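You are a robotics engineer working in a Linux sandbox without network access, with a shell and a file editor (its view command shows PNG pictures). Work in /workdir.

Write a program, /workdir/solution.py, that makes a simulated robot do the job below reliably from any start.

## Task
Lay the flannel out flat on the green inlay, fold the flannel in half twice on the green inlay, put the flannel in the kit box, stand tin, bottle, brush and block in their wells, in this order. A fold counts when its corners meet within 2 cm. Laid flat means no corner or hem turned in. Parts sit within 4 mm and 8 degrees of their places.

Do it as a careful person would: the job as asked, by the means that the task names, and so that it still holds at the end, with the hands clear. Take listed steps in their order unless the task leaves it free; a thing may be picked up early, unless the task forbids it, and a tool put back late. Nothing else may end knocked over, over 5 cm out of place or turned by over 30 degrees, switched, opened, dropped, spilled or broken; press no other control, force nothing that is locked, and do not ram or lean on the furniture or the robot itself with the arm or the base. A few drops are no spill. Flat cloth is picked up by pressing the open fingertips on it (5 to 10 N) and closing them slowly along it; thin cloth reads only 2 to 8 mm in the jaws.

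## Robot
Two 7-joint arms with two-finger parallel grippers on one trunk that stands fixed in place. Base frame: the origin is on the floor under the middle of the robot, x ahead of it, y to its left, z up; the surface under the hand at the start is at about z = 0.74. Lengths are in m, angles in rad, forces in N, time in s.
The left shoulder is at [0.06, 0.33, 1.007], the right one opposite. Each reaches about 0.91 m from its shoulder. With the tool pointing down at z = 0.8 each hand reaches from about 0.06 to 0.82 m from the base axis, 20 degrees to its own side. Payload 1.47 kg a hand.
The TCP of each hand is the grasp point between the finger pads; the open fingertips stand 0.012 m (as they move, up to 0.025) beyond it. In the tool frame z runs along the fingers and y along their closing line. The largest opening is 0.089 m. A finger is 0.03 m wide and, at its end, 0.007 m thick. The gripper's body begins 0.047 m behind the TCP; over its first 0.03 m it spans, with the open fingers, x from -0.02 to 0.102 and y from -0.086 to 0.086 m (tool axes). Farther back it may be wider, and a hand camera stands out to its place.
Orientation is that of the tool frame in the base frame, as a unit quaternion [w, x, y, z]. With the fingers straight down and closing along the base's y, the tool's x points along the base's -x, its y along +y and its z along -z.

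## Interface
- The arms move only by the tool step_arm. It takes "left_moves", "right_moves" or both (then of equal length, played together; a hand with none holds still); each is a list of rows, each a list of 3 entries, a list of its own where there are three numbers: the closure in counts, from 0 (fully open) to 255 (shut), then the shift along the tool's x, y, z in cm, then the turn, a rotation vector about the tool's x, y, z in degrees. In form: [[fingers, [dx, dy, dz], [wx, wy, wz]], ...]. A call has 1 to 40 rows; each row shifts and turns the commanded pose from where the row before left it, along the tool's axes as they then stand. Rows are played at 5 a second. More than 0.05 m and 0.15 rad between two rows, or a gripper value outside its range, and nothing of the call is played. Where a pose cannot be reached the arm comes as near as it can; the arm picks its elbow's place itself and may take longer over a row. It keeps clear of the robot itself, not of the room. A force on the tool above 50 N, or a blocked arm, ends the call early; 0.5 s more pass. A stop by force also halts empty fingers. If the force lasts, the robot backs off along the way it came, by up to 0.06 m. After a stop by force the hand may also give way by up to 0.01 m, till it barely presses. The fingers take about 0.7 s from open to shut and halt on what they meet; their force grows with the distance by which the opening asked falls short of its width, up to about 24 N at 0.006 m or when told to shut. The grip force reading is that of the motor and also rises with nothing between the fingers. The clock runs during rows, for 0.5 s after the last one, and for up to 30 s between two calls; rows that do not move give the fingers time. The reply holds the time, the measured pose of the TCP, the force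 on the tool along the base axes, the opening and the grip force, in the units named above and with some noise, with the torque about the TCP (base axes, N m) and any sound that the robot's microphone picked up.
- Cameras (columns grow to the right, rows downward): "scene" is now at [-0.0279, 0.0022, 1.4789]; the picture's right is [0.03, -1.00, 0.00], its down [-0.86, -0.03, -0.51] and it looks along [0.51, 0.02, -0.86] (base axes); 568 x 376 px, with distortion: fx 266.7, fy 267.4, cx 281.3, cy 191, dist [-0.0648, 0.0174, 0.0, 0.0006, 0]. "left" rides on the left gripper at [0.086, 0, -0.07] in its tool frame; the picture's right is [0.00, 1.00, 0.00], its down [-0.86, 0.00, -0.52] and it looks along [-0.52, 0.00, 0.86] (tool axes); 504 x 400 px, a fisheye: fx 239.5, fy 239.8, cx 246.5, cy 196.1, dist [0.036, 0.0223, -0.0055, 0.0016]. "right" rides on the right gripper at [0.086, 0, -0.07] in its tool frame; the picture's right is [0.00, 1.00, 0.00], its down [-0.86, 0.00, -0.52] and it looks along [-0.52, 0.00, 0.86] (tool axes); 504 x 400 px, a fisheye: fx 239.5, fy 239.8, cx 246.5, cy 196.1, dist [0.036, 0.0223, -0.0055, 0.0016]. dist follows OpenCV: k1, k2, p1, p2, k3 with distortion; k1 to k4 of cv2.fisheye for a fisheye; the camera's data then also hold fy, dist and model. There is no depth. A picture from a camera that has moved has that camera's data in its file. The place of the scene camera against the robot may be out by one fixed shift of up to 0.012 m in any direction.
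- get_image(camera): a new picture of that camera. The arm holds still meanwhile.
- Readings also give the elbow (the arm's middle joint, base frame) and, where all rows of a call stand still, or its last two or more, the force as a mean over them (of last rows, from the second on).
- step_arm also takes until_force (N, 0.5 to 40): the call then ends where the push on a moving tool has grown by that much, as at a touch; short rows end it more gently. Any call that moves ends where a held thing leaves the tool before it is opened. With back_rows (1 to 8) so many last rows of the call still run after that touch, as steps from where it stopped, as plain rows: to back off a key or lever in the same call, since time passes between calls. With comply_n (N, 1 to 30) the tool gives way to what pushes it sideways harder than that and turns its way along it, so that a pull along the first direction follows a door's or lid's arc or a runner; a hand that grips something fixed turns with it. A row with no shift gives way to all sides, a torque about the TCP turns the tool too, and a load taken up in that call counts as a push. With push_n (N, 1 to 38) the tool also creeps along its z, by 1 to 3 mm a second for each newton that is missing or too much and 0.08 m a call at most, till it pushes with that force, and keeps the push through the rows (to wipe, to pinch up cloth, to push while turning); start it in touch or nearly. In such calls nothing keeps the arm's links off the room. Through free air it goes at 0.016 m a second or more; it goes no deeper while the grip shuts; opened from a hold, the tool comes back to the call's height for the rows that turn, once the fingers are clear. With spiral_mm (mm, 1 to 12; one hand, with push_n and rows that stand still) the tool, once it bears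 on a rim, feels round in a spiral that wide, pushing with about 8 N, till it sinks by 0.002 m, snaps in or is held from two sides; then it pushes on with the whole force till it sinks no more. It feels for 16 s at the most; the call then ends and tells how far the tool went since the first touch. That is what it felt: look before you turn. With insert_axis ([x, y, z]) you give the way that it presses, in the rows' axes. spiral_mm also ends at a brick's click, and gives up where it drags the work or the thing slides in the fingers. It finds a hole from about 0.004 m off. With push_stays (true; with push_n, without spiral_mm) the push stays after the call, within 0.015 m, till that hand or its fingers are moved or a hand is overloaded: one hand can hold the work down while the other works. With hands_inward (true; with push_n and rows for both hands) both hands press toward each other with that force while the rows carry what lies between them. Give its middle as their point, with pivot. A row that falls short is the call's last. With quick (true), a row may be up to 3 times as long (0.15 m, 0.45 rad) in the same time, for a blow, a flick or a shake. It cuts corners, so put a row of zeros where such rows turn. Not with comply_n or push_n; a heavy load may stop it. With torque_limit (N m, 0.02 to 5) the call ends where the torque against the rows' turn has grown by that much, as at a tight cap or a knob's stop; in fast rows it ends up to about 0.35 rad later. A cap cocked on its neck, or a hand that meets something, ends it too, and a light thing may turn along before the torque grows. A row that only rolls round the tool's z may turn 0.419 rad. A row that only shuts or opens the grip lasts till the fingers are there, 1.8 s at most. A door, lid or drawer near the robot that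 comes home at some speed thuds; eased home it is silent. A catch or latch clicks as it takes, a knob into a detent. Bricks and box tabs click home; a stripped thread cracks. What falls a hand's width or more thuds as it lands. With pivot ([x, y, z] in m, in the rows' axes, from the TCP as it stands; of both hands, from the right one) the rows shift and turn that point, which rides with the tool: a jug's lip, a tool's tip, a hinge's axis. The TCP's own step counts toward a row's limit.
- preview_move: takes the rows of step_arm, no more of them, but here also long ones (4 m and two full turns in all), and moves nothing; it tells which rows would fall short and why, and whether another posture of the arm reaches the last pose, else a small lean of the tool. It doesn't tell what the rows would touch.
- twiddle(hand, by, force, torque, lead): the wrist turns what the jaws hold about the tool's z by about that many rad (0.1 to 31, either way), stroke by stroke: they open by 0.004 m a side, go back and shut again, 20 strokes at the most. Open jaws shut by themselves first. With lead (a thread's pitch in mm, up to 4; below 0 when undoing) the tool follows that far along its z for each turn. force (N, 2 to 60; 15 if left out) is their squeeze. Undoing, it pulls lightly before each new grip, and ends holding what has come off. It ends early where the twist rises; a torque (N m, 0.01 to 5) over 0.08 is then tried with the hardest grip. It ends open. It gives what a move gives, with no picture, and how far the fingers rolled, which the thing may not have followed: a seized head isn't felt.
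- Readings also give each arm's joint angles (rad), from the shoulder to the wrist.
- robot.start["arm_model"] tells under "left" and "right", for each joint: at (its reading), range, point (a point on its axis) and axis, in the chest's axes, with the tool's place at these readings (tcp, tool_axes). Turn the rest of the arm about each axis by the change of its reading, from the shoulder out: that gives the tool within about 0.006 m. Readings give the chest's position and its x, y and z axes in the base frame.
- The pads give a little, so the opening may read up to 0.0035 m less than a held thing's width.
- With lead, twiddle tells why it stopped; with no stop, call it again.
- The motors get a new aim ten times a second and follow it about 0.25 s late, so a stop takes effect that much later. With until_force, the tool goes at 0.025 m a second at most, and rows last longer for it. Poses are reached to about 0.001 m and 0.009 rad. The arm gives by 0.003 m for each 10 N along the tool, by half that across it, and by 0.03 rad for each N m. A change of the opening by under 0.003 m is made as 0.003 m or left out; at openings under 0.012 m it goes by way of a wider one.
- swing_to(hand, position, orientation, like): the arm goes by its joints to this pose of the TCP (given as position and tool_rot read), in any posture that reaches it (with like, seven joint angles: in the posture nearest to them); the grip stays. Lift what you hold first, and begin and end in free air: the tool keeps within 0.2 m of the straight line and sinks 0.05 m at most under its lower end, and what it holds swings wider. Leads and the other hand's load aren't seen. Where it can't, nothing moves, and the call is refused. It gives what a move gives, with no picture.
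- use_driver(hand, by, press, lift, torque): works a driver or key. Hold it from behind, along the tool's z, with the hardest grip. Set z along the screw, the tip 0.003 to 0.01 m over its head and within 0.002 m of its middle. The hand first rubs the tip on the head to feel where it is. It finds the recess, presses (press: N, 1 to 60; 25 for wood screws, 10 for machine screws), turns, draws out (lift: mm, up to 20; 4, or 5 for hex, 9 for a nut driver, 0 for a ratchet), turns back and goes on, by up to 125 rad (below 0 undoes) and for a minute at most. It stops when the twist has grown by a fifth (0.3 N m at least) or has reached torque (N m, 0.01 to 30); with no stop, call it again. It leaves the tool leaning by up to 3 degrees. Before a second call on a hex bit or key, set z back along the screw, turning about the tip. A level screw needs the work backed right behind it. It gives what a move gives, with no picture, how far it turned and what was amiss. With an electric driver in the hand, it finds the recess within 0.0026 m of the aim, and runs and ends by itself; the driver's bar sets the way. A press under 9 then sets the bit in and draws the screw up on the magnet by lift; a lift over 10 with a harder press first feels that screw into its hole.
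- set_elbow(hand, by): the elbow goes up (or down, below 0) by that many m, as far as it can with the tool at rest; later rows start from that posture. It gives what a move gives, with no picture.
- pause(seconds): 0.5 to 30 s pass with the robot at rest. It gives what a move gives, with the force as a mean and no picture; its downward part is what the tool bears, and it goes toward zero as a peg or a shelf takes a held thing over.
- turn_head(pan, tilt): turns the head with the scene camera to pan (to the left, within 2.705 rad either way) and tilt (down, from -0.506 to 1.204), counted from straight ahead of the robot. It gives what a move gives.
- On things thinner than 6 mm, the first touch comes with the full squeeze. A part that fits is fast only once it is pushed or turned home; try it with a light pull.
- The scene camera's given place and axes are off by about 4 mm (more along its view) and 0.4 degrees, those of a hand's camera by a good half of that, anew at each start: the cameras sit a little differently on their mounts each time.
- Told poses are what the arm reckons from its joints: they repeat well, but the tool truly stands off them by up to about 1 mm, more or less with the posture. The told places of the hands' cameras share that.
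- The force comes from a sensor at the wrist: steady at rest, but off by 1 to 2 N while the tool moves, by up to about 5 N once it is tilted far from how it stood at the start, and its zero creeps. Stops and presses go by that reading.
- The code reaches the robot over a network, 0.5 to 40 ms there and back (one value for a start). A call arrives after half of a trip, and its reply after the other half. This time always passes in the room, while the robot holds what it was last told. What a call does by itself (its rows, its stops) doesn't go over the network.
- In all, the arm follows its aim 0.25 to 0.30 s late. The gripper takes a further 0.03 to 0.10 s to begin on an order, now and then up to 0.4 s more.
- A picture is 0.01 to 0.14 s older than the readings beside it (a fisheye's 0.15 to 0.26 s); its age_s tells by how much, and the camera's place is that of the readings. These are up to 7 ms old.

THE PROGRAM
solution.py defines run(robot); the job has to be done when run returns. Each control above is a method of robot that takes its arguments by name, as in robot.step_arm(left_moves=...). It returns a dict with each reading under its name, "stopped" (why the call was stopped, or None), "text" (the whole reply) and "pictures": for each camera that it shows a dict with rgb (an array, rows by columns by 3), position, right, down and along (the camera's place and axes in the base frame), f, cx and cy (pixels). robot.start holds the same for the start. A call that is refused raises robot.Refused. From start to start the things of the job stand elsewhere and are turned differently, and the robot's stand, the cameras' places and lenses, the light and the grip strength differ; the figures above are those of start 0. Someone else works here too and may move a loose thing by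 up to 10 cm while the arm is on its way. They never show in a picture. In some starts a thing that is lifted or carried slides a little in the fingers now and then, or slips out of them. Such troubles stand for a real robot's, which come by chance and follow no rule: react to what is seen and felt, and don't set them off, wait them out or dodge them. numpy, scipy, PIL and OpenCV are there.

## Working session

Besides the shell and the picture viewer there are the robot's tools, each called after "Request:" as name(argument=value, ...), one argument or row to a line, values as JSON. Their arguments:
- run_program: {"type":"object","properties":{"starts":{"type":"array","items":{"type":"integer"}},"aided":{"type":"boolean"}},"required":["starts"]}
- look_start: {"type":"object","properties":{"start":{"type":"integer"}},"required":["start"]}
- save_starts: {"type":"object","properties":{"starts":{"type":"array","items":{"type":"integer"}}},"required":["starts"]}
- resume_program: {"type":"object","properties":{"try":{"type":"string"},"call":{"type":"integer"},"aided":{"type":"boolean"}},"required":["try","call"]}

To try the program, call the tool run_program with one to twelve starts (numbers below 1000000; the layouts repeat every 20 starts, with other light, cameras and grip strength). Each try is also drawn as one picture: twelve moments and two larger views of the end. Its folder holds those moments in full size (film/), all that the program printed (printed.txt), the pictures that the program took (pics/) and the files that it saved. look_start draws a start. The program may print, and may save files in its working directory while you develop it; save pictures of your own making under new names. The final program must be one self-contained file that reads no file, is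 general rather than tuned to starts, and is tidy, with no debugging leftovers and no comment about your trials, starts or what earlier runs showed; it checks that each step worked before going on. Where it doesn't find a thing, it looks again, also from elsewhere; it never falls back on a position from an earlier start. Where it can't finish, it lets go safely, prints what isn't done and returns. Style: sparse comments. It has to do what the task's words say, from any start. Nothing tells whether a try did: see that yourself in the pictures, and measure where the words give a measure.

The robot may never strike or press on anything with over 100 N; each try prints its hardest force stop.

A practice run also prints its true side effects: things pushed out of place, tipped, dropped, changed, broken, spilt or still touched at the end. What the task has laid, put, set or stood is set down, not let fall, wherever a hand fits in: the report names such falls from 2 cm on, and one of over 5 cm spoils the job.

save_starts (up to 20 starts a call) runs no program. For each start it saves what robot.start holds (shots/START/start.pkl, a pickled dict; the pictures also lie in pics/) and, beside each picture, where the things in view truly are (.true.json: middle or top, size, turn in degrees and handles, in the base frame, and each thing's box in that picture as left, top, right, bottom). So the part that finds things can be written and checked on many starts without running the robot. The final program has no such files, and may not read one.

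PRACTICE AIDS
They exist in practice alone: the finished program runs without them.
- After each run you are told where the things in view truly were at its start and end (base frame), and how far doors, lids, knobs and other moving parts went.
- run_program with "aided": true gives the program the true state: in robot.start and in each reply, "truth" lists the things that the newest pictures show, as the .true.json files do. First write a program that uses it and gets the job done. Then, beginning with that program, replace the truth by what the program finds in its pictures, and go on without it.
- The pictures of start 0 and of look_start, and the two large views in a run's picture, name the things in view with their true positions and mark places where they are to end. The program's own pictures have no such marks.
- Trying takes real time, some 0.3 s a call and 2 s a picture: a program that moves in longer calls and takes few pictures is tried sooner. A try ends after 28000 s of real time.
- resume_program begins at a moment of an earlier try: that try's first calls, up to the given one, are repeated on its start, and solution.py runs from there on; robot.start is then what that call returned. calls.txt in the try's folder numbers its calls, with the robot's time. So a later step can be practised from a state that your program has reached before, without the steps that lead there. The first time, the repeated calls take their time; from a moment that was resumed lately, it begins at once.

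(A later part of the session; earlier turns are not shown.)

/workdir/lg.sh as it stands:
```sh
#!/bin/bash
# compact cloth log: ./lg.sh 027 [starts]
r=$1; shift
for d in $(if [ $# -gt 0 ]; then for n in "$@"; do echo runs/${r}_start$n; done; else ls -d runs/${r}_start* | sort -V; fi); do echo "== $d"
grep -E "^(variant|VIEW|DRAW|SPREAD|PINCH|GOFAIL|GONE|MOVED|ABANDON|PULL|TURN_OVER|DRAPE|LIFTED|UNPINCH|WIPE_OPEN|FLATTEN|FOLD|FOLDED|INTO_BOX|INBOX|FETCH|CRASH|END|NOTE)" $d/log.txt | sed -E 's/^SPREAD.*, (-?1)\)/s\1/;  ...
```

Request:
run_program(
  starts=[60,61,62,63,64,65,66,67,68,69,70,71],
  aided=true,
)

```text
start 60: the program ran to its end; ended at 562 s after 287 calls; force stops 0; side effects: none; picture: runs/053_start60/film.png
truly, at the start (base frame, m): flannel middle [0.469, 0.105, 0.756], its own corners [[0.581, 0.131, 0.741], [0.478, 0.104, 0.74], [0.302, 0.063, 0.741], [0.522, 0.137, 0.749]], 26% lying open; green inlay top [0.47, 0.1, 0.74], turned -90.0 degrees; kit box top [0.343, -0.265, 0.746], turned -109.0 degrees; kit box middle [0.374, -0.276, 0.755], turned -109.0 degrees; polish tin middle [0.622, -0.325, 0.763], turned 105.0 degrees; cleaner bottle middle [0.623, -0.411, 0.751], turned -173.0 degrees; round brush middle [0.633, -0.209, 0.773], turned 112.0 degrees; buffing block middle [0.606, -0.161, 0.776], turned -126.0 degrees; small goods board middle [0.614, -0.243, 0.743], turned -82.0 degrees
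truly, at the end (base frame, m): flannel middle [0.334, -0.275, 0.751], its own corners [[0.31, -0.167, 0.751], [0.295, -0.174, 0.753], [0.261, -0.212, 0.773], [0.238, -0.247, 0.782]], 29% lying open; green inlay top [0.47, 0.1, 0.74], turned -90.0 degrees; kit box top [0.344, -0.266, 0.746], turned -109.0 degrees; kit box middle [0.375, -0.276, 0.755], turned -109.0 degrees; polish tin middle [0.489, -0.246, 0.765], turned 177.0 degrees; cleaner bottle middle [0.473, -0.293, 0.784], turned -120.0 degrees; round brush middle [0.458, -0.335, 0.775], turned -150.0 degrees; buffing block middle [0.443, -0.379, 0.778], turned -108.0 degrees; small goods board middle [0.614, -0.243, 0.743], turned -82.0 degrees; purple t-shirt middle [0.463, 0.679, 0.772], its own corners (two of the hem, then the upper outer ends) [[0.384, 0.675, 0.741], [0.456, 0.683, 0.741], [0.512, 0.581, 0.741], [0.408, 0.756, 0.741]], the middle of its top edge [0.547, 0.657, 0.745], 20% lying open

start 61: the program ran to its end; ended at 483 s after 250 calls; force stops 0; side effects: none; picture: runs/053_start61/film.png
truly, at the start (base frame, m): flannel middle [0.405, 0.152, 0.754], its own corners [[0.519, 0.179, 0.741], [0.415, 0.157, 0.741], [0.26, 0.087, 0.741], [0.404, 0.235, 0.741]], 26% lying open; green inlay top [0.47, 0.15, 0.74], turned -90.0 degrees; kit box top [0.419, -0.174, 0.746], turned 92.0 degrees; kit box middle [0.386, -0.175, 0.755], turned 92.0 degrees; polish tin middle [0.634, -0.228, 0.763], turned 42.0 degrees; cleaner bottle middle [0.584, -0.308, 0.782], turned 58.0 degrees; round brush middle [0.615, -0.119, 0.773], turned -27.0 degrees; buffing block middle [0.632, -0.071, 0.776], turned 8.0 degrees; small goods board middle [0.606, -0.19, 0.743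], turned -89.0 degrees
truly, at the end (base frame, m): flannel middle [0.424, -0.173, 0.752], its own corners [[0.355, -0.104, 0.757], [0.352, -0.092, 0.753], [0.328, -0.114, 0.747], [0.331, -0.15, 0.766]], 28% lying open; green inlay top [0.47, 0.15, 0.74], turned -90.0 degrees; kit box top [0.418, -0.172, 0.746], turned 92.0 degrees; kit box middle [0.385, -0.173, 0.755], turned 92.0 degrees; polish tin middle [0.291, -0.241, 0.765], turned -61.0 degrees; cleaner bottle middle [0.289, -0.191, 0.784], turned 142.0 degrees; round brush middle [0.286, -0.146, 0.775], turned 28.0 degrees; buffing block middle [0.286, -0.101, 0.778], turned 92.0 degrees; small goods board middle [0.606, -0.189, 0.743], turned -89.0 degrees; purple t-shirt middle [0.463, 0.729, 0.772], its own corners (two of the hem, then the upper outer ends) [[0.384, 0.725, 0.741], [0.456, 0.733, 0.741], [0.512, 0.631, 0.741], [0.408, 0.806, 0.741]], the middle of its top edge [0.547, 0.707, 0.745], 20% lying open

start 62: the program ran to its end; ended at 645 s after 328 calls; force stops 0; side effects: none; picture: runs/053_start62/film.png
truly, at the start (base frame, m): flannel middle [0.479, -0.01, 0.754], its own corners [[0.618, -0.016, 0.742], [0.493, -0.021, 0.741], [0.353, -0.102, 0.741], [0.458, 0.07, 0.741]], 28% lying open; green inlay top [0.52, 0.05, 0.74], turned -90.0 degrees; kit box top [0.391, -0.314, 0.746], turned -89.0 degrees; kit box middle [0.424, -0.314, 0.755], turned -89.0 degrees; polish tin middle [0.621, -0.355, 0.763], turned -112.0 degrees; cleaner bottle middle [0.616, -0.471, 0.751], turned -3.0 degrees; round brush middle [0.646, -0.253, 0.773], turned -109.0 degrees; buffing block middle [0.586, -0.203, 0.767], turned 92.0 degrees; small goods board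 middle [0.64, -0.31, 0.743], turned -90.0 degrees
truly, at the end (base frame, m): flannel middle [0.374, -0.357, 0.758], its own corners [[0.332, -0.429, 0.741], [0.335, -0.225, 0.747], [0.319, -0.239, 0.747], [0.302, -0.44, 0.748]], 33% lying open; green inlay top [0.52, 0.05, 0.74], turned -90.0 degrees; kit box top [0.391, -0.317, 0.746], turned -89.0 degrees; kit box middle [0.424, -0.317, 0.755], turned -89.0 degrees; polish tin middle [0.521, -0.249, 0.765], turned -23.0 degrees; cleaner bottle middle [0.521, -0.3, 0.784], turned 154.0 degrees; round brush middle [0.522, -0.346, 0.775], turned 157.0 degrees; buffing block middle [0.523, -0.392, 0.778], turned -179.0 degrees; small goods board middle [0.64, -0.31, 0.743], turned -90.0 degrees; purple t-shirt middle [0.513, 0.63, 0.772], its own corners (two of the hem, then the upper outer ends) [[0.434, 0.625, 0.741], [0.506, 0.634, 0.741], [0.562, 0.531, 0.741], [0.458, 0.706, 0.741]], the middle of its top edge [0.597, 0.607, 0.745], 20% lying open

start 63: the program ran to its end; ended at 528 s after 272 calls; force stops 0; side effects: none; picture: runs/053_start63/film.png
truly, at the start (base frame, m): flannel middle [0.432, 0.085, 0.758], its own corners [[0.535, 0.14, 0.748], [0.467, 0.081, 0.74], [0.329, -0.033, 0.741], [0.382, 0.193, 0.741]], 28% lying open; green inlay top [0.47, 0.15, 0.74], turned -90.0 degrees; kit box top [0.366, -0.334, 0.746], turned -25.0 degrees; kit box middle [0.38, -0.304, 0.755], turned -25.0 degrees; polish tin middle [0.607, -0.277, 0.763], turned -91.0 degrees; cleaner bottle middle [0.577, -0.347, 0.782], turned 173.0 degrees; round brush middle [0.608, -0.205, 0.773], turned -91.0 degrees; buffing block middle [0.597, -0.08, 0.77], turned -179.0 degrees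; small goods board middle [0.608, -0.241, 0.743], turned -91.0 degrees
truly, at the end (base frame, m): flannel middle [0.354, -0.339, 0.754], its own corners [[0.291, -0.257, 0.747], [0.341, -0.23, 0.749], [0.333, -0.236, 0.749], [0.281, -0.274, 0.757]], 28% lying open; green inlay top [0.47, 0.15, 0.74], turned -90.0 degrees; kit box top [0.363, -0.33, 0.746], turned -27.0 degrees; kit box middle [0.378, -0.301, 0.755], turned -27.0 degrees; polish tin middle [0.364, -0.185, 0.765], turned -146.0 degrees; cleaner bottle middle [0.408, -0.207, 0.784], turned 151.0 degrees; round brush middle [0.448, -0.227, 0.775], turned -128.0 degrees; buffing block middle [0.489, -0.249, 0.778], turned 152.0 degrees; small goods board middle [0.608, -0.241, 0.743], turned -91.0 degrees; purple t-shirt middle [0.463, 0.729, 0.772], its own corners (two of the hem, then the upper outer ends) [[0.384, 0.725, 0.741], [0.456, 0.733, 0.741], [0.512, 0.631, 0.741], [0.408, 0.806, 0.741]], the middle of its top edge [0.547, 0.707, 0.745], 20% lying open

start 64: the program ran to its end; ended at 380 s after 169 calls; force stops 0; side effects: none; picture: runs/053_start64/film.png
truly, at the start (base frame, m): flannel middle [0.396, 0.075, 0.756], its own corners [[0.509, 0.09, 0.752], [0.406, 0.073, 0.74], [0.253, 0.061, 0.741], [0.433, 0.121, 0.747]], 27% lying open; green inlay top [0.47, 0.1, 0.74], turned -90.0 degrees; kit box top [0.363, -0.247, 0.746], turned 176.0 degrees; kit box middle [0.361, -0.28, 0.755], turned 176.0 degrees; polish tin middle [0.541, -0.3, 0.76], turned -94.0 degrees; cleaner bottle middle [0.544, -0.203, 0.776], turned 0.0 degrees; round brush middle [0.667, -0.386, 0.757], turned -93.0 degrees; buffing block middle [0.65, -0.088, 0.752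], turned 164.0 degrees; small goods board middle [0.59, -0.26, 0.743], turned -90.0 degrees
truly, at the end (base frame, m): flannel middle [0.441, 0.179, 0.753], its own corners [[0.462, 0.237, 0.748], [0.469, 0.306, 0.75], [0.439, 0.23, 0.741], [0.468, 0.09, 0.741]], 21% lying open; green inlay top [0.47, 0.1, 0.74], turned -90.0 degrees; kit box top [0.363, -0.247, 0.746], turned 176.0 degrees; kit box middle [0.361, -0.28, 0.755], turned 176.0 degrees; polish tin middle [0.541, -0.3, 0.76], turned -94.0 degrees; cleaner bottle middle [0.544, -0.203, 0.776], turned 0.0 degrees; round brush middle [0.667, -0.386, 0.757], turned -93.0 degrees; buffing block middle [0.65, -0.088, 0.752], turned 164.0 degrees; small goods board middle [0.59, -0.26, 0.743], turned -90.0 degrees; purple t-shirt middle [0.463, 0.679, 0.772], its own corners (two of the hem, then the upper outer ends) [[0.384, 0.675, 0.741], [0.456, 0.683, 0.741], [0.512, 0.581, 0.741], [0.408, 0.756, 0.741]], the middle of its top edge [0.547, 0.657, 0.745], 20% lying open
Not put away: flannel, tin, bottle, brush, block (time)

start 65: the program ran to its end; ended at 647 s after 351 calls; force stops 0; side effects: none; picture: runs/053_start65/film.png
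truly, at the start (base frame, m): flannel middle [0.578, -0.015, 0.757], its own corners [[0.679, 0.05, 0.741], [0.576, 0.007, 0.741], [0.438, -0.136, 0.741], [0.609, 0.041, 0.742]], 30% lying open; green inlay top [0.57, 0.05, 0.74], turned -90.0 degrees; kit box top [0.436, -0.371, 0.746], turned -89.0 degrees; kit box middle [0.469, -0.371, 0.755], turned -89.0 degrees; polish tin middle [0.704, -0.337, 0.763], turned 31.0 degrees; cleaner bottle middle [0.629, -0.423, 0.766], turned 43.0 degrees; round brush middle [0.716, -0.267, 0.773], turned 93.0 degrees; buffing block middle [0.612, -0.218, 0.752], turned -102.0 degrees; small goods board middle [0.696, -0.317, 0.743], turned -93.0 degrees
truly, at the end (base frame, m): flannel middle [0.439, -0.378, 0.75], its own corners [[0.37, -0.302, 0.749], [0.363, -0.297, 0.75], [0.34, -0.352, 0.773], [0.344, -0.363, 0.763]], 29% lying open; green inlay top [0.57, 0.05, 0.74], turned -90.0 degrees; kit box top [0.437, -0.366, 0.746], turned -91.0 degrees; kit box middle [0.47, -0.366, 0.755], turned -91.0 degrees; polish tin middle [0.568, -0.302, 0.765], turned 89.0 degrees; cleaner bottle middle [0.568, -0.352, 0.784], turned 146.0 degrees; round brush middle [0.566, -0.396, 0.775], turned -6.0 degrees; buffing block middle [0.566, -0.442, 0.778], turned 179.0 degrees; small goods board middle [0.696, -0.317, 0.743], turned -93.0 degrees; purple t-shirt middle [0.563, 0.63, 0.772], its own corners (two of the hem, then the upper outer ends) [[0.484, 0.625, 0.741], [0.556, 0.634, 0.741], [0.612, 0.531, 0.741], [0.508, 0.706, 0.741]], the middle of its top edge [0.647, 0.607, 0.745], 20% lying open

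start 66: the program ran to its end; ended at 393 s after 194 calls; force stops 0; side effects: none; picture: runs/053_start66/film.png
truly, at the start (base frame, m): flannel middle [0.563, 0.195, 0.757], its own corners [[0.664, 0.249, 0.741], [0.554, 0.23, 0.741], [0.406, 0.108, 0.741], [0.604, 0.249, 0.762]], 29% lying open; green inlay top [0.62, 0.2, 0.74], turned -90.0 degrees; kit box top [0.543, -0.209, 0.746], turned 5.0 degrees; kit box middle [0.54, -0.176, 0.755], turned 5.0 degrees; polish tin middle [0.721, -0.193, 0.763], turned -84.0 degrees; cleaner bottle middle [0.751, -0.273, 0.782], turned -163.0 degrees; round brush middle [0.74, -0.13, 0.773], turned 84.0 degrees; buffing block middle [0.731, -0.077, 0.776], turned -7.0 degrees; small goods board middle [0.717, -0.158, 0.743], turned -84.0 degrees
truly, at the end (base frame, m): flannel middle [0.557, 0.18, 0.743], its own corners [[0.701, 0.013, 0.748], [0.704, 0.3, 0.742], [0.423, 0.347, 0.742], [0.396, 0.039, 0.744]], 89% lying open; green inlay top [0.62, 0.2, 0.74], turned -90.0 degrees; kit box top [0.543, -0.209, 0.746], turned 5.0 degrees; kit box middle [0.54, -0.176, 0.755], turned 5.0 degrees; polish tin middle [0.721, -0.193, 0.763], turned -84.0 degrees; cleaner bottle middle [0.751, -0.273, 0.782], turned -163.0 degrees; round brush middle [0.74, -0.13, 0.773], turned 84.0 degrees; buffing block middle [0.731, -0.077, 0.776], turned -7.0 degrees; small goods board middle [0.717, -0.158, 0.743], turned -84.0 degrees; purple t-shirt middle [0.613, 0.78, 0.772], its own corners (two of the hem, then the upper outer ends) [[0.534, 0.775, 0.741], [0.606, 0.784, 0.741], [0.662, 0.681, 0.741], [0.558, 0.856, 0.741]], the middle of its top edge [0.697, 0.757, 0.745], 20% lying open
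Not put away: flannel, tin, bottle, brush, block (time)

start 67: the program ran to its end; ended at 638 s after 315 calls; force stops 0; side effects: none; picture: runs/053_start67/film.png
truly, at the start (base frame, m): flannel middle [0.433, 0.14, 0.756], its own corners [[0.543, 0.164, 0.741], [0.435, 0.138, 0.741], [0.283, 0.102, 0.741], [0.439, 0.207, 0.741]], 25% lying open; green inlay top [0.47, 0.15, 0.74], turned -90.0 degrees; kit box top [0.402, -0.146, 0.746], turned 175.0 degrees; kit box middle [0.4, -0.179, 0.755], turned 175.0 degrees; polish tin middle [0.594, -0.255, 0.763], turned -42.0 degrees; cleaner bottle middle [0.598, -0.379, 0.751], turned -172.0 degrees; round brush middle [0.594, -0.171, 0.773], turned -83.0 degrees; buffing block middle [0.576, -0.051, 0.752], turned 109.0 degrees; small goods board middle [0.598, -0.207, 0.743], turned -83.0 degrees
truly, at the end (base frame, m): flannel middle [0.409, -0.135, 0.751], its own corners [[0.332, -0.059, 0.748], [0.388, -0.049, 0.747], [0.352, -0.045, 0.754], [0.332, -0.064, 0.75]], 26% lying open; green inlay top [0.47, 0.15, 0.74], turned -90.0 degrees; kit box top [0.402, -0.146, 0.746], turned 175.0 degrees; kit box middle [0.399, -0.179, 0.755], turned 175.0 degrees; polish tin middle [0.458, -0.28, 0.765], turned -48.0 degrees; cleaner bottle middle [0.408, -0.276, 0.784], turned -74.0 degrees; round brush middle [0.363, -0.273, 0.775], turned -102.0 degrees; buffing block middle [0.576, -0.051, 0.752], turned 109.0 degrees; small goods board middle [0.598, -0.207, 0.743], turned -83.0 degrees; purple t-shirt middle [0.463, 0.73, 0.772], its own corners (two of the hem, then the upper outer ends) [[0.384, 0.725, 0.741], [0.456, 0.734, 0.741], [0.512, 0.631, 0.741], [0.408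, 0.806, 0.741]], the middle of its top edge [0.547, 0.707, 0.745], 20% lying open
Not put away: block (time)

start 68: the program ran to its end; ended at 456 s after 273 calls; force stops 0; side effects: none; picture: runs/053_start68/film.png
truly, at the start (base frame, m): flannel middle [0.505, 0.189, 0.755], its own corners [[0.61, 0.185, 0.741], [0.507, 0.177, 0.741], [0.357, 0.114, 0.741], [0.549, 0.271, 0.741]], 30% lying open; green inlay top [0.52, 0.2, 0.74], turned -90.0 degrees; kit box top [0.423, -0.146, 0.746], turned -177.0 degrees; kit box middle [0.425, -0.179, 0.755], turned -177.0 degrees; polish tin middle [0.626, -0.235, 0.763], turned 130.0 degrees; cleaner bottle middle [0.721, -0.258, 0.751], turned -88.0 degrees; round brush middle [0.633, -0.134, 0.773], turned -20.0 degrees; buffing block middle [0.63, -0.048, 0.776], turned 11.0 degrees; small goods board middle [0.644, -0.16, 0.743], turned -88.0 degrees
truly, at the end (base frame, m): flannel middle [0.414, -0.173, 0.758], its own corners [[0.354, -0.086, 0.754], [0.341, -0.088, 0.748], [0.29, -0.223, 0.784], [0.341, -0.239, 0.778]], 30% lying open; green inlay top [0.52, 0.2, 0.74], turned -90.0 degrees; kit box top [0.423, -0.146, 0.746], turned -177.0 degrees; kit box middle [0.425, -0.179, 0.755], turned -177.0 degrees; polish tin middle [0.563, -0.262, 0.762], turned 95.0 degrees; cleaner bottle middle [0.721, -0.258, 0.751], turned -88.0 degrees; round brush middle [0.633, -0.134, 0.773], turned -20.0 degrees; buffing block middle [0.63, -0.048, 0.776], turned 11.0 degrees; small goods board middle [0.644, -0.16, 0.743], turned -88.0 degrees; purple t-shirt middle [0.513, 0.78, 0.772], its own corners (two of the hem, then the upper outer ends) [[0.434, 0.775, 0.741], [0.506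, 0.784, 0.741], [0.562, 0.681, 0.741], [0.458, 0.856, 0.741]], the middle of its top edge [0.597, 0.757, 0.745], 20% lying open
Not put away: tin, bottle, brush, block (the tin is not to be found)

start 69: the program ran to its end; ended at 638 s after 333 calls; force stops 0; side effects: none; picture: runs/053_start69/film.png
truly, at the start (base frame, m): flannel middle [0.455, 0.167, 0.756], its own corners [[0.557, 0.209, 0.741], [0.467, 0.186, 0.741], [0.318, 0.086, 0.741], [0.462, 0.243, 0.741]], 29% lying open; green inlay top [0.52, 0.2, 0.74], turned -90.0 degrees; kit box top [0.442, -0.126, 0.746], turned -167.0 degrees; kit box middle [0.449, -0.158, 0.755], turned -167.0 degrees; polish tin middle [0.657, -0.292, 0.762], turned 2.0 degrees; cleaner bottle middle [0.714, -0.059, 0.751], turned 91.0 degrees; round brush middle [0.669, -0.108, 0.773], turned -78.0 degrees; buffing block middle [0.64, -0.06, 0.776], turned -90.0 degrees; small goods board middle [0.64, -0.16, 0.743], turned -90.0 degrees
truly, at the end (base frame, m): flannel middle [0.445, -0.136, 0.752], its own corners [[0.367, -0.058, 0.751], [0.344, -0.132, 0.756], [0.339, -0.103, 0.755], [0.356, -0.103, 0.747]], 27% lying open; green inlay top [0.52, 0.2, 0.74], turned -90.0 degrees; kit box top [0.442, -0.126, 0.746], turned -167.0 degrees; kit box middle [0.449, -0.158, 0.755], turned -167.0 degrees; polish tin middle [0.535, -0.238, 0.765], turned 72.0 degrees; cleaner bottle middle [0.486, -0.249, 0.784], turned 128.0 degrees; round brush middle [0.442, -0.259, 0.775], turned -34.0 degrees; buffing block middle [0.64, -0.06, 0.776], turned -90.0 degrees; small goods board middle [0.64, -0.16, 0.743], turned -90.0 degrees; purple t-shirt middle [0.513, 0.78, 0.772],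 its own corners (two of the hem, then the upper outer ends) [[0.434, 0.775, 0.741], [0.506, 0.784, 0.741], [0.562, 0.681, 0.741], [0.458, 0.856, 0.741]], the middle of its top edge [0.597, 0.757, 0.745], 20% lying open
Not put away: block (time)

start 70: the program ran to its end; ended at 757 s after 427 calls; force stops 0; side effects: none; picture: runs/053_start70/film.png
truly, at the start (base frame, m): flannel middle [0.427, 0.09, 0.756], its own corners [[0.538, 0.131, 0.741], [0.437, 0.096, 0.74], [0.265, 0.011, 0.741], [0.469, 0.142, 0.741]], 29% lying open; green inlay top [0.52, 0.15, 0.74], turned -90.0 degrees; kit box top [0.39, -0.259, 0.746], turned -88.0 degrees; kit box middle [0.423, -0.258, 0.755], turned -88.0 degrees; polish tin middle [0.683, -0.258, 0.761], turned 31.0 degrees; cleaner bottle middle [0.578, -0.162, 0.767], turned -46.0 degrees; round brush middle [0.651, -0.161, 0.773], turned -169.0 degrees; buffing block middle [0.587, -0.048, 0.752], turned 43.0 degrees; small goods board middle [0.64, -0.21, 0.743], turned -90.0 degrees
truly, at the end (base frame, m): flannel middle [0.379, -0.274, 0.754], its own corners [[0.324, -0.178, 0.751], [0.319, -0.189, 0.754], [0.268, -0.273, 0.764], [0.29, -0.275, 0.779]], 29% lying open; green inlay top [0.52, 0.15, 0.74], turned -90.0 degrees; kit box top [0.389, -0.257, 0.746], turned -90.0 degrees; kit box middle [0.422, -0.258, 0.755], turned -90.0 degrees; polish tin middle [0.519, -0.192, 0.765], turned 114.0 degrees; cleaner bottle middle [0.519, -0.243, 0.784], turned -119.0 degrees; round brush middle [0.52, -0.287, 0.775], turned -87.0 degrees; buffing block middle [0.519, -0.333, 0.778], turned 90.0 degrees; small goods board middle [0.64, -0.21, 0.743], turned -90.0 degrees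; purple t-shirt middle [0.513, 0.729, 0.772], its own corners (two of the hem, then the upper outer ends) [[0.434, 0.725, 0.741], [0.506, 0.733, 0.741], [0.562, 0.631, 0.741], [0.458, 0.806, 0.741]], the middle of its top edge [0.597, 0.707, 0.745], 20% lying open

start 71: the program ran to its end; ended at 457 s after 248 calls; force stops 0; side effects: none; picture: runs/053_start71/film.png
truly, at the start (base frame, m): flannel middle [0.435, 0.065, 0.753], its own corners [[0.536, 0.112, 0.741], [0.43, 0.108, 0.741], [0.288, -0.005, 0.741], [0.454, 0.14, 0.741]], 31% lying open; green inlay top [0.47, 0.15, 0.74], turned -90.0 degrees; kit box top [0.402, -0.179, 0.746], turned 168.0 degrees; kit box middle [0.395, -0.212, 0.755], turned 168.0 degrees; polish tin middle [0.576, -0.28, 0.763], turned 9.0 degrees; cleaner bottle middle [0.656, -0.347, 0.751], turned -87.0 degrees; round brush middle [0.597, -0.185, 0.773], turned -55.0 degrees; buffing block middle [0.577, -0.129, 0.776], turned -87.0 degrees; small goods board middle [0.582, -0.229, 0.743], turned -87.0 degrees
truly, at the end (base frame, m): flannel middle [0.429, 0.158, 0.742], its own corners [[0.585, 0.002, 0.746], [0.275, 0.008, 0.744], [0.276, 0.31, 0.745], [0.538, 0.272, 0.741]], 94% lying open; green inlay top [0.47, 0.15, 0.74], turned -90.0 degrees; kit box top [0.402, -0.179, 0.746], turned 168.0 degrees; kit box middle [0.395, -0.212, 0.755], turned 168.0 degrees; polish tin middle [0.576, -0.28, 0.763], turned 9.0 degrees; cleaner bottle middle [0.656, -0.347, 0.751], turned -87.0 degrees; round brush middle [0.597, -0.185, 0.773], turned -55.0 degrees; buffing block middle [0.577, -0.129, 0.776], turned -87.0 degrees; small goods board middle [0.582, -0.229, 0.743], turned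 -87.0 degrees; purple t-shirt middle [0.463, 0.729, 0.772], its own corners (two of the hem, then the upper outer ends) [[0.384, 0.725, 0.741], [0.456, 0.733, 0.741], [0.512, 0.631, 0.741], [0.408, 0.806, 0.741]], the middle of its top edge [0.547, 0.707, 0.745], 20% lying open
Not put away: flannel, tin, bottle, brush, block (time)
```

```bash
cd /workdir && ./lg.sh 053 60 61 62 63 64 65 | cut -c1-420
```

```text
== runs/053_start60
variant 10 
 42 a.27 [190,245,357,47] [379,198] b78 s22 .26 d [106,181,232,60,287,56]  P [2] D P [2] NOTE E28 
 63 a.63 [307,305,91,385] [445,314] b7 s8 .62 d [304,295,290,205,445,109]  s-1 P [23,2] NOTE flat 
 77 a.97 [309,304,302,305] [444,419] b6 s6 .94 d [297,307,309,306,444,418] tuck [1,1,1,7] NOTE side -88 9 PL 
 89 a.98 [306,304,311,305] [444,422] b3 s6 .95 d [300,307,310,314,448,422] tuck [2,2,0,6] NOTE 140 10 PL 
 101 a1.02 [312,311,312,313] [444,439] b4 s5 .99 d [313,314,317,314,449,441] tuck [3,2,1,4] FLATTEN 101  NOTE flat 758 [[0.285,-0.08,0.746],[0.26,0.232,0.741],[0.572,0.265,0.747],[0.598,-0.051,0.741]] P [2,2] NOTE flat DRAPE 111 True 
 114 a.51 [314,156,316,157] [355,348] b10 s7 .51 d [316,7,315,9,312,318]  FOLDED 1 True NOTE gather 121 True [27,31] NOTE flat DRAPE 124 True 
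 127 a.27 [162,151,171,159] [226,229] b15 s13 .26 d [13,6,33,29,8,34]  NOTE fold2 xy 34 3d 34 [[1,6,9],[11,3,1],[7,6,4],[-19,-14,1]] FOLDED 2 False FOLDED 1 False FOLDED 1 False FOLDED 2 False NOTE boxmoved 139 False INTO_BOX 141  ABANDON 141 
 145 a.29 [165,194,186,138] [259,219] b36 s22 .29 d [16,56,43,112,70,98]  INBOX False [0.103,0.114] NOTE box xy 108 3d 112 [[34,33,11],[19,27,13],[-14,-12,36],[-38,-47,43]] NOTE items 1439 END 287 2058 
== runs/053_start61
variant 7 
 41 a.28 [233,190,319,30] [334,235] b38 s22 .26 d [106,170,206,128,275,79]  P [2] D P [24] NOTE E28 
 62 a.66 [311,316,124,352] [451,310] b11 s13 .64 d [304,299,283,189,436,132]  s-1 P [2,2] NOTE flat 
 76 a.98 [308,305,307,306] [443,423] b4 s5 .94 d [301,309,307,308,444,421] tuck [3,2,5,3] NOTE 138 9 PL 
 89 a1.00 [312,311,310,308] [440,438] b4 s4 .98 d [311,313,312,311,444,439] tuck [3,1,4,4] FLATTEN 89  NOTE flat 737 [[0.28,6,0.747],[0.268,0.317,0.741],[0.581,0.332,0.747],[0.591,0.02,0.741]] P [2,2] NOTE flat DRAPE 98 True 
 101 a.51 [157,308,157,316] [348,351] b5 s3 .5 d [315,7,315,6,319,310]  FOLDED 1 True NOTE gather 108 True [32,24] NOTE flat DRAPE 111 True 
 114 a.28 [166,184,154,149] [230,231] b12 s9 .27 d [35,24,25,12,19,45]  NOTE fold2 xy 45 3d 45 [[-5,-9,12],[19,16,6],[-4,8,4],[-12,-16,5]] FOLDED 2 False FOLDED 1 False FOLDED 1 False FOLDED 2 False NOTE boxmoved 125 False INTO_BOX 127  ABANDON 127 
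 130 a.28 [173,185,152,152] [234,232] b21 s20 .28 d [13,33,40,53,30,63]  FOLDED 2 False INBOX True [0.095,0.093] NOTE box xy 62 3d 63 [[14,11,16],[11,23,13],[-13,1,7],[-11,-35,25]] NOTE items 1323 END 250 1931 
== runs/053_start62
variant 6 
 41 a.29 [306,167,24,380] [391,176] b99 s33 .28 d [125,162,202,182,279,97]  P [19] D P [19] NOTE E10 
 62 a.60 [298,308,78,394] [446,312] b9 s8 .58 d [301,296,280,222,448,93]  s-1 P [28,25] NOTE flat 
 76 a.92 [312,316,274,295] [453,390] b9 s18 .88 d [308,295,261,293,442,372] tuck [8,39,17,1] NOTE side -7 23 PL 
 88 a.95 [309,315,304,282] [446,409] b10 s12 .91 d [309,295,272,299,444,385] tuck [4,23,16,2] NOTE side 94 19 PL 
 98 a.97 [309,307,301,303] [444,418] b6 s8 .93 d [308,298,302,293,447,402] tuck [4,16,12,3] NOTE side -3 9 PL 
 108 a.99 [307,312,312,305] [446,428] b4 s6 .95 d [309,301,306,308,448,417] tuck [3,10,9,1] NOTE 47 8 PL 
 118 a1.02 [311,317,314,308] [444,440] b3 s7 .98 d [315,309,308,312,448,431] tuck [6,10,9,2] FLATTEN 118  NOTE flat 850 [[0.651,-0.112,0.741],[0.336,-0.119,0.741],[0.319,0.189,0.747],[0.627,0.199,0.753]] P [19,19] NOTE flat DRAPE 127 True 
 130 a.52 [155,312,156,321] [353,352] b4 s4 .5 d [9,313,10,316,322,307]  FOLDED 1 True NOTE gather 137 True [25,65] NOTE flat DRAPE 140 True 
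 143 a.28 [162,167,156,176] [236,231] b7 s6 .28 d [22,11,13,26,32,14]  NOTE fold2 xy 32 3d 32 [[-19,2,3],[3,5,1],[13,1,1],[4,-8,1]] FOLDED 2 False FOLDED 1 False FOLDED 1 False FOLDED 2 False NOTE boxmoved 155 False INTO_BOX 157  ABANDON 157 
 160 a.34 [243,131,139,292] [336,202] b60 s22 .32 d [212,22,206,41,200,221]  INBOX False [0.162,0.115] NOTE box xy 221 3d 221 [[15,-101,1],[14,111,7],[-4,98,7],[-25,-107,9]] NOTE items 1479 END 328 2317 
== runs/053_start63
variant 0 
 40 a.29 [250,171,35,296] [308,192] b48 s27 .28 d [90,179,232,162,269,141]  P [2] D P [28] D P [28] NOTE E10 
 72 a.60 [287,324,87,361] [424,324] b13 s26 .58 d [260,310,239,222,424,102]  s-1 P [2,24] NOTE flat 
 87 a.97 [313,305,302,303] [444,420] b6 s7 .95 d [312,296,305,306,442,420] tuck [0,5,5,4] NOTE side -89 9 PL 
 99 a.97 [307,303,308,305] [443,422] b7 s8 .95 d [312,297,315,306,446,423] tuck [0,2,6,7] NOTE 139 9 PL 
 112 a1.00 [309,309,309,311] [441,434] b3 s5 .97 d [312,309,315,313,446,437] tuck [0,3,4,5] FLATTEN 112  NOTE flat 983 [[0.578,0.328,0.742],[0.267,0.301,0.741],[0.284,-8,0.741],[0.598,0.016,0.741]] P [2,24] NOTE flat DRAPE 122 True 
 125 a.51 [309,156,315,156] [349,349] b5 s3 .5 d [10,314,8,313,321,306]  FOLDED 1 True NOTE gather 132 True [28,24] NOTE flat DRAPE 135 True 
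 138 a.26 [158,154,157,156] [220,222] b5 s3 .25 d [15,13,7,1,6,15]  NOTE fold2 xy 15 3d 15 [[-4,-2,1],[10,3,2],[-3,4,3],[-4,-3,2]] FOLDED 2 True FOLDED 1 False FOLDED 1 False FOLDED 2 True NOTE boxmoved 148 False INTO_BOX 150  ABANDON 150 
 154 a.28 [172,142,169,174] [240,223] b20 s17 .28 d [57,11,64,22,47,75]  FOLDED 2 False INBOX True [0.1,0.099] NOTE box xy 74 3d 75 [[-21,-8,7],[30,20,9],[21,14,9],[-30,-25,18]] NOTE items 1611 END 272 2200 
== runs/053_start64
variant 8 
 44 a.28 [301,130,80,386] [399,173] b116 s26 .27 d [105,153,190,82,258,56]  P [2] D P [29] D P [29] NOTE E28 
 76 a.44 [117,245,220,295] [314,312] b46 s28 .42 d [219,133,151,104,227,115]  SPREAD None P [16] D P [23] D ABANDON 100 
 103 a.24 [226,180,215,88] [298,188] b48 s22 .22 d [83,112,144,96,82,178]  UNPINCH 111 UNPINCH 111 UNPINCH 117 UNPINCH 117 UNPINCH 123 UNPINCH 123 UNPINCH 129 UNPINCH 129 PINCH 129 False [0.0461] DRAW 129 False ABANDON 130 
 133 a.24 [188,209,242,80] [311,174] b57 s21 .23 d [71,121,144,108,92,178]  UNPINCH 141 UNPINCH 141 UNPINCH 147 UNPINCH 147 P [23] D P [29] D ABANDON 168 NOTE trouble Trouble('time') ABANDON 168 END 169 2399 
== runs/053_start65
variant 1 
 45 a.30 [212,255,363,37] [385,215] b73 s24 .3 d [112,199,246,71,304,47]  P [2] D P [79] NOTE E10 
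 66 a.81 [288,316,238,281] [417,375] b10 s15 .79 d [313,283,294,201,433,329] tuck [44,23,7,3] NOTE side -81 41 PL 
 79 a.87 [288,317,270,285] [417,402] b17 s12 .84 d [315,290,296,250,438,373] tuck [23,22,6,2] WIPE  
 91 a.91 [296,316,284,285] [421,413] b9 s15 .88 d [315,290,309,274,438,402] tuck [7,22,6,3] NOTE side -77 18 PL 
 104 a.96 [294,320,319,284] [431,429] b8 s13 .93 d [314,293,308,309,443,423] tuck [9,18,4,2] NOTE side 15 18 PL 
 117 a.99 [302,310,313,304] [440,430] b6 s11 .95 d [313,299,313,313,447,428] tuck [3,11,4,1] NOTE side 103 9 PL 
 130 a.99 [311,311,307,302] [441,430] b3 s10 .96 d [312,309,312,312,448,432] tuck [4,12,1,0] NOTE side 15 9 PL 
 143 a.99 [310,309,309,305] [441,430] b3 s10 .96 d [312,307,313,310,447,431] tuck [2,10,1,1] NOTE 150 7 PL 
 156 a1.01 [310,314,315,304] [437,442] b4 s11 .98 d [316,308,316,314,446,441] tuck [1,11,1,2] FLATTEN 156  NOTE flat 924 [[0.451,-0.157,0.741],[0.373,0.149,0.741],[0.67,0.232,0.744],[0.754,-0.073,0.741]] P [26,2] NOTE flat DRAPE 165 True 
 168 a.51 [318,159,315,154] [351,356] b12 s11 .5 d [318,4,316,5,320,313]  FOLDED 1 True NOTE gather 175 True [56,59] NOTE flat DRAPE 178 True 
 181 a.25 [165,163,144,152] [227,213] b7 s5 .24 d [10,8,3,9,12,7]  NOTE fold2 xy 12 3d 12 [[1,7,2],[5,-2,1],[-3,-4,3],[-2,-1,3]] FOLDED 2 True FOLDED 1 False FOLDED 1 False FOLDED 2 True NOTE boxmoved 193 False INTO_BOX 195  ABANDON 195 
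 198 a.28 [168,176,173,144] [236,230] b22 s20 .28 d [8,64,16,68,62,71]  FOLDED 2 False INBOX True [0.098,0.101] NOTE box xy 69 3d 71 [[13,27,9],[7,32,9],[-13,-23,34],[-9,-35,25]] NOTE items 1553 END 351 2302 
```

```bash
cd /workdir && ./lg.sh 053 66 67 68 69 70 71 | cut -c1-420
```

```text
== runs/053_start66
variant 5 
 43 a.30 [200,236,327,46] [348,214] b52 s18 .29 d [112,192,244,64,294,57]  P [25] D P [32] NOTE E10 
 64 a.60 [284,254,151,306] [387,307] b12 s9 .58 d [271,301,277,102,373,197]  s-1 P [32,21] NOTE flat 
 78 a.65 [268,292,261,201] [394,319] b22 s18 .64 d [281,288,173,263,404,285]  s-1 P [25,25] NOTE flat 
 92 a.70 [244,286,249,257] [375,358] b19 s14 .68 d [255,267,261,207,392,299] tuck [47,21,36,3] P [25] D P [25] NOTE E10 
 112 a.72 [267,321,211,287] [422,343] b23 s20 .69 d [300,247,242,200,415,258] tuck [81,28,7,17] s-1 P [21,21] NOTE flat 
 126 a.82 [262,265,282,327] [409,393] b29 s23 .79 d [303,255,239,210,385,319] tuck [70,29,9,15] WIPE  
 135 a.86 [327,278,267,286] [406,410] b28 s21 .83 d [303,261,241,217,387,329] tuck [77,28,8,16] P [21,29] NOTE E10 DRAPE 145 True 
 148 a.63 [215,299,187,305] [363,362] b8 s9 .61 d [299,119,312,103,326,323]  WIPE  
 157 a.64 [301,187,304,216] [364,363] b6 s9 .61 d [299,122,315,103,330,323]  WIPE  
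 166 a.64 [301,188,304,215] [363,363] b5 s9 .61 d [300,122,315,106,331,324]  TURN_OVER 166  s-1 P [21,21] NOTE flat 
 180 a.75 [291,240,308,243] [378,392] b12 s10 .73 d [306,245,291,234,381,384] tuck [10,7,9,5] s1 P [15,25] NOTE E10 NOTE trouble Trouble('time') ABANDON 191 END 194 1956 
== runs/053_start67
variant 4 
 42 a.26 [217,185,299,45] [325,217] b32 s15 .25 d [111,156,188,113,267,69]  P [2] D P [24] NOTE E10 
 63 a.33 [403,67,140,378] [458,144] b32 s14 .32 d [127,298,266,166,424,66]  P [2] D P [64] NOTE E10 
 84 a.75 [281,302,185,326] [413,361] b10 s19 .72 d [243,295,139,269,400,236] tuck [121,38,5,4] s-1 P [2,24] NOTE flat 
 99 a.97 [312,314,289,305] [436,426] b6 s9 .93 d [308,302,302,307,441,422] tuck [2,3,4,13] NOTE side -89 15 PL 
 109 a.98 [307,302,306,313] [442,427] b5 s7 .94 d [308,303,314,306,447,424] tuck [0,4,4,9] NOTE side 3 9 PL 
 115 a.98 [306,303,306,313] [440,427] b6 s7 .94 d [308,303,314,306,447,424] tuck [1,3,4,10] NOTE mid 2 9 PL 
 125 a.99 [313,299,313,312] [443,432] b7 s5 .96 d [307,308,310,307,446,425] tuck [5,5,6,3] NOTE side 3 11 PL 
 138 a1.01 [307,312,316,310] [444,435] b5 s4 .96 d [311,305,310,314,446,431] tuck [3,0,4,5] FLATTEN 138  NOTE flat 1223 [[0.589,0.363,0.742],[0.278,0.357,0.747],[0.27,0.052,0.745],[0.58,0.049,0.741]] P [2,2] NOTE flat DRAPE 148 True 
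 151 a.51 [154,312,159,318] [350,353] b10 s6 .5 d [11,312,9,313,319,306]  FOLDED 1 True NOTE gather 158 True [32,27] NOTE flat DRAPE 161 True 
 164 a.26 [157,155,161,157] [224,222] b4 s3 .25 d [18,17,10,5,8,20]  NOTE fold2 xy 20 3d 20 [[-5,-1,1],[12,4,1],[-3,2,8],[-5,-6,2]] FOLDED 2 True FOLDED 1 False FOLDED 1 False FOLDED 2 True GOFAIL 173 [0.0,36] INTO_BOX 173  ABANDON 176 
 182 a.16 [170,156,55,170] [220,150] b22 s11 .16 d [7,56,41,16,55,16]  INBOX False [0.087,0.382] NOTE box xy 56 3d 56 [[17,-1,5],[16,-8,7],[-35,15,1],[1,-4,3]] FOLDED 2 False NOTE boxmoved 193 False INTO_BOX 195  ABANDON 195 
 198 a.28 [147,161,185,164] [224,238] b17 s11 .26 d [58,39,27,4,24,59]  FOLDED 2 False INBOX True [0.104,0.103] NOTE box xy 58 3d 59 [[-19,-5,9],[38,4,7],[0,9,15],[-19,-9,10]] NOTE items 2110 END 315 2676 
== runs/053_start68
variant 11 
 43 a.31 [228,285,369,18] [356,226] b75 s29 .3 d [103,163,248,105,263,103]  P [21] D P [27] NOTE E10 
 64 a.61 [301,303,85,386] [438,316] b17 s14 .6 d [293,293,293,196,445,107]  s-1 P [21,21] NOTE flat 
 78 a.96 [311,295,298,311] [435,424] b12 s9 .93 d [290,299,302,288,438,394] tuck [20,3,10,7] WIPE  
 87 a.96 [313,296,296,311] [434,425] b11 s8 .94 d [291,309,302,288,439,401] tuck [21,3,2,9] WIPE  
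 96 a.96 [312,296,299,307] [436,422] b6 s8 .93 d [291,309,306,296,439,410] tuck [10,3,2,7] NOTE side -173 12 PL 
 108 a.99 [315,315,303,301] [444,429] b5 s6 .97 d [314,308,305,296,447,417] tuck [9,4,5,1] NOTE side 7 9 PL 
 120 a1.01 [316,310,306,311] [444,435] b7 s6 .98 d [309,310,309,302,448,421] tuck [9,1,6,4] FLATTEN 120  NOTE flat 834 [[0.327,0.013,0.744],[0.322,0.322,0.755],[0.631,0.342,0.744],[0.628,0.033,0.754]] P [21,21] NOTE flat DRAPE 129 True 
 132 a.51 [310,152,315,157] [354,344] b5 s3 .5 d [314,24,305,20,315,304]  FOLDED 1 True NOTE gather 141 True [27,36] NOTE flat DRAPE 144 True 
 147 a.27 [173,160,154,157] [229,226] b12 s9 .27 d [14,13,36,21,18,26]  NOTE fold2 xy 36 3d 36 [[-4,-2,10],[4,6,1],[-6,14,3],[5,-20,3]] FOLDED 2 False FOLDED 1 False FOLDED 1 False FOLDED 2 False NOTE boxmoved 157 False INTO_BOX 159  ABANDON 159 
 166 a.30 [237,164,119,212] [303,191] b34 s18 .3 d [14,149,54,155,154,154]  INBOX False [0.142,0.122] NOTE box xy 154 3d 155 [[22,73,14],[10,71,8],[-42,-64,44],[10,-80,38]] NOTE items 1484 END 273 1776 
== runs/053_start69
variant 2 
 43 a.32 [247,227,318,22] [329,253] b41 s26 .29 d [93,179,213,101,269,57]  P [21] D P [35] NOTE E10 
 64 a.70 [304,296,163,314] [413,338] b26 s19 .68 d [253,292,244,124,356,252] tuck [93,15,9,65] s-1 UNPINCH 73 UNPINCH 73 P [24,21] NOTE flat GOFAIL 76 [24,21] ABANDON 78 
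 81 a.67 [282,315,186,275] [408,330] b32 s22 .64 d [281,272,234,143,368,252]  s-1 P [0.0101,28] NOTE flat 
 95 a.93 [295,315,296,297] [436,413] b32 s24 .9 d [295,292,269,255,436,342] tuck [67,16,9,12] WIPE  
 104 a.79 [315,321,204,278] [402,381] b11 s11 .76 d [307,303,290,192,397,370] tuck [11,13,10,3] P [24] D P [32] NOTE E10 
 124 a.59 [296,320,152,280] [421,284] b21 s20 .56 d [156,273,267,299,400,152]  s-1 P [21,28] NOTE flat 
 138 a.95 [312,304,285,309] [428,427] b8 s8 .91 d [283,308,313,301,435,417] tuck [4,4,6,2] NOTE side -89 17 PL 
 150 a.98 [304,307,311,306] [439,430] b7 s8 .95 d [309,308,313,303,447,425] tuck [5,6,5,3] FLATTEN 150  NOTE flat 1395 [[0.323,0.048,0.743],[0.632,0.065,0.745],[0.63,0.373,0.745],[0.318,0.351,0.744]] P [21,21] NOTE flat DRAPE 159 True 
 162 a.51 [312,159,306,153] [343,349] b3 s8 .5 d [11,311,29,304,305,309]  FOLDED 1 True NOTE gather 169 True [84,28] NOTE flat DRAPE 172 True 
 175 a.28 [156,150,185,177] [232,239] b23 s17 .27 d [52,20,25,34,34,29]  NOTE fold2 xy 52 3d 52 [[15,24,6],[-17,-17,2],[-11,2,4],[11,-9,0]] FOLDED 2 False FOLDED 1 False FOLDED 1 False FOLDED 2 False NOTE boxmoved 185 False INTO_BOX 187  ABANDON 187 
 190 a.26 [186,171,144,145] [223,232] b23 s21 .27 d [78,29,19,46,53,33]  FOLDED 2 False INBOX True [0.098,0.099] NOTE box xy 77 3d 78 [[15,41,11],[-8,-33,16],[-13,-4,15],[4,-4,7]] NOTE items 1954 END 333 2531 
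== runs/053_start70
variant 3 
 45 a.30 [212,256,373,38] [393,216] b80 s24 .29 d [107,192,242,70,298,56]  P [21] D P [21] NOTE E10 
 66 a.61 [312,313,71,389] [440,315] b19 s13 .59 d [296,289,287,225,432,75]  s-1 P [21,21] NOTE flat 
 80 a.94 [307,297,305,294] [439,411] b6 s15 .9 d [286,289,310,296,441,392] tuck [11,10,18,7] NOTE mid 88 16 PL 
 90 a.96 [297,313,300,306] [442,417] b5 s9 .91 d [298,286,308,298,441,399] tuck [3,4,15,3] NOTE side 87 12 PL 
 102 a.98 [312,307,301,303] [440,425] b6 s10 .93 d [299,297,312,297,442,409] tuck [5,11,12,1] NOTE side -91 10 PL 
 112 a1.00 [305,312,317,303] [443,431] b6 s10 .95 d [298,294,309,314,445,414] tuck [5,9,12,4] NOTE 136 7 PL 
 125 a1.02 [311,315,317,306] [439,443] b6 s11 .97 d [310,299,314,314,444,431] tuck [4,12,7,1] FLATTEN 125  NOTE flat 877 [[0.325,0.045,0.743],[0.328,0.355,0.741],[0.627,0.371,0.744],[0.639,0.057,0.741]] P [21,21] NOTE flat DRAPE 135 True 
 138 a.53 [321,158,318,159] [355,358] b8 s6 .5 d [310,10,315,7,319,305]  FOLDED 1 True NOTE gather 145 True [28,44] NOTE flat DRAPE 148 True 
 151 a.28 [170,158,153,171] [229,232] b13 s11 .27 d [17,33,23,6,22,14]  NOTE fold2 xy 33 3d 33 [[1,1,11],[15,0,2],[-18,3,1],[3,-4,8]] FOLDED 2 True FOLDED 1 False FOLDED 1 False FOLDED 2 True NOTE boxmoved 161 False INTO_BOX 163  ABANDON 163 
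 167 a.29 [128,210,239,147] [295,199] b64 s27 .29 d [11,100,27,105,111,94]  INBOX False [0.104,0.126] NOTE box xy 110 3d 111 [[22,51,11],[18,41,14],[-30,-46,23],[-9,-46,39]] NOTE items 1552 END 427 2506 
== runs/053_start71
variant 9 
 45 a.32 [236,235,321,32] [340,241] b43 s20 .31 d [106,181,220,87,274,40]  P [19] D GONE left [0.374,0.138] DRAW 58 False ABANDON 58 
 61 a.32 [343,87,146,298] [397,163] b23 s12 .31 d [131,262,213,131,305,52]  P [25] D P [28] D P [28] NOTE E10 
 92 a.84 [315,327,309,211] [423,391] b28 s19 .82 d [275,304,187,274,392,338] tuck [44,43,8,11] s-1 P [25,19] NOTE flat 
 107 a.95 [314,318,306,282] [432,429] b34 s24 .91 d [288,301,250,266,421,355] tuck [27,68,14,5] WIPE  
 116 a.95 [315,320,303,279] [432,427] b32 s23 .91 d [305,301,250,250,420,354] tuck [16,66,14,6] WIPE  
 125 a.95 [315,320,303,280] [432,428] b32 s23 .91 d [306,301,250,251,421,354] tuck [15,66,14,7] WIPE  
 134 a.94 [314,318,302,280] [431,426] b30 s23 .91 d [306,301,248,251,421,352] tuck [14,68,15,5] SPREAD None P [19,15] NOTE E28 DRAPE 143 True 
 146 a.73 [314,217,309,233] [389,380] b6 s4 .7 d [156,303,125,310,328,345] tuck [74,89,5,4] WIPE  
 155 a.73 [315,217,309,233] [390,379] b5 s5 .7 d [156,303,125,310,329,345] tuck [75,90,5,5] WIPE  
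 165 a.73 [314,216,310,235] [389,381] b3 s4 .7 d [156,303,126,312,329,347] tuck [75,90,3,5] TURN_OVER 165  s-1 P [25,28] NOTE flat 
 180 a.98 [314,292,313,309] [442,426] b7 s9 .94 d [305,306,300,303,431,427] tuck [8,10,9,3] NOTE side 92 14 PL 
 192 a1.00 [297,313,314,312] [429,444] b7 s12 .95 d [308,307,310,311,439,436] tuck [6,14,1,0] NOTE 49 8 PL 
 202 a.99 [295,311,316,311] [435,436] b5 s11 .95 d [313,308,307,314,447,432] tuck [5,12,1,2] P [19,19] NOTE E28 DRAPE 211 True 
 214 a.72 [220,312,221,312] [387,377] b5 s10 .7 d [130,310,161,308,335,348] tuck [88,71,12,2] WIPE  
 224 a.72 [218,312,221,313] [387,376] b6 s10 .7 d [130,309,161,308,334,347] tuck [88,72,14,2] WIPE  
 233 a.72 [219,311,220,313] [387,376] b4 s10 .7 d [130,309,161,308,334,347] tuck [88,72,14,1] TURN_OVER 233  s-1 P [25,19] NOTE flat NOTE trouble Trouble('time') ABANDON 245 END 248 1956 
```

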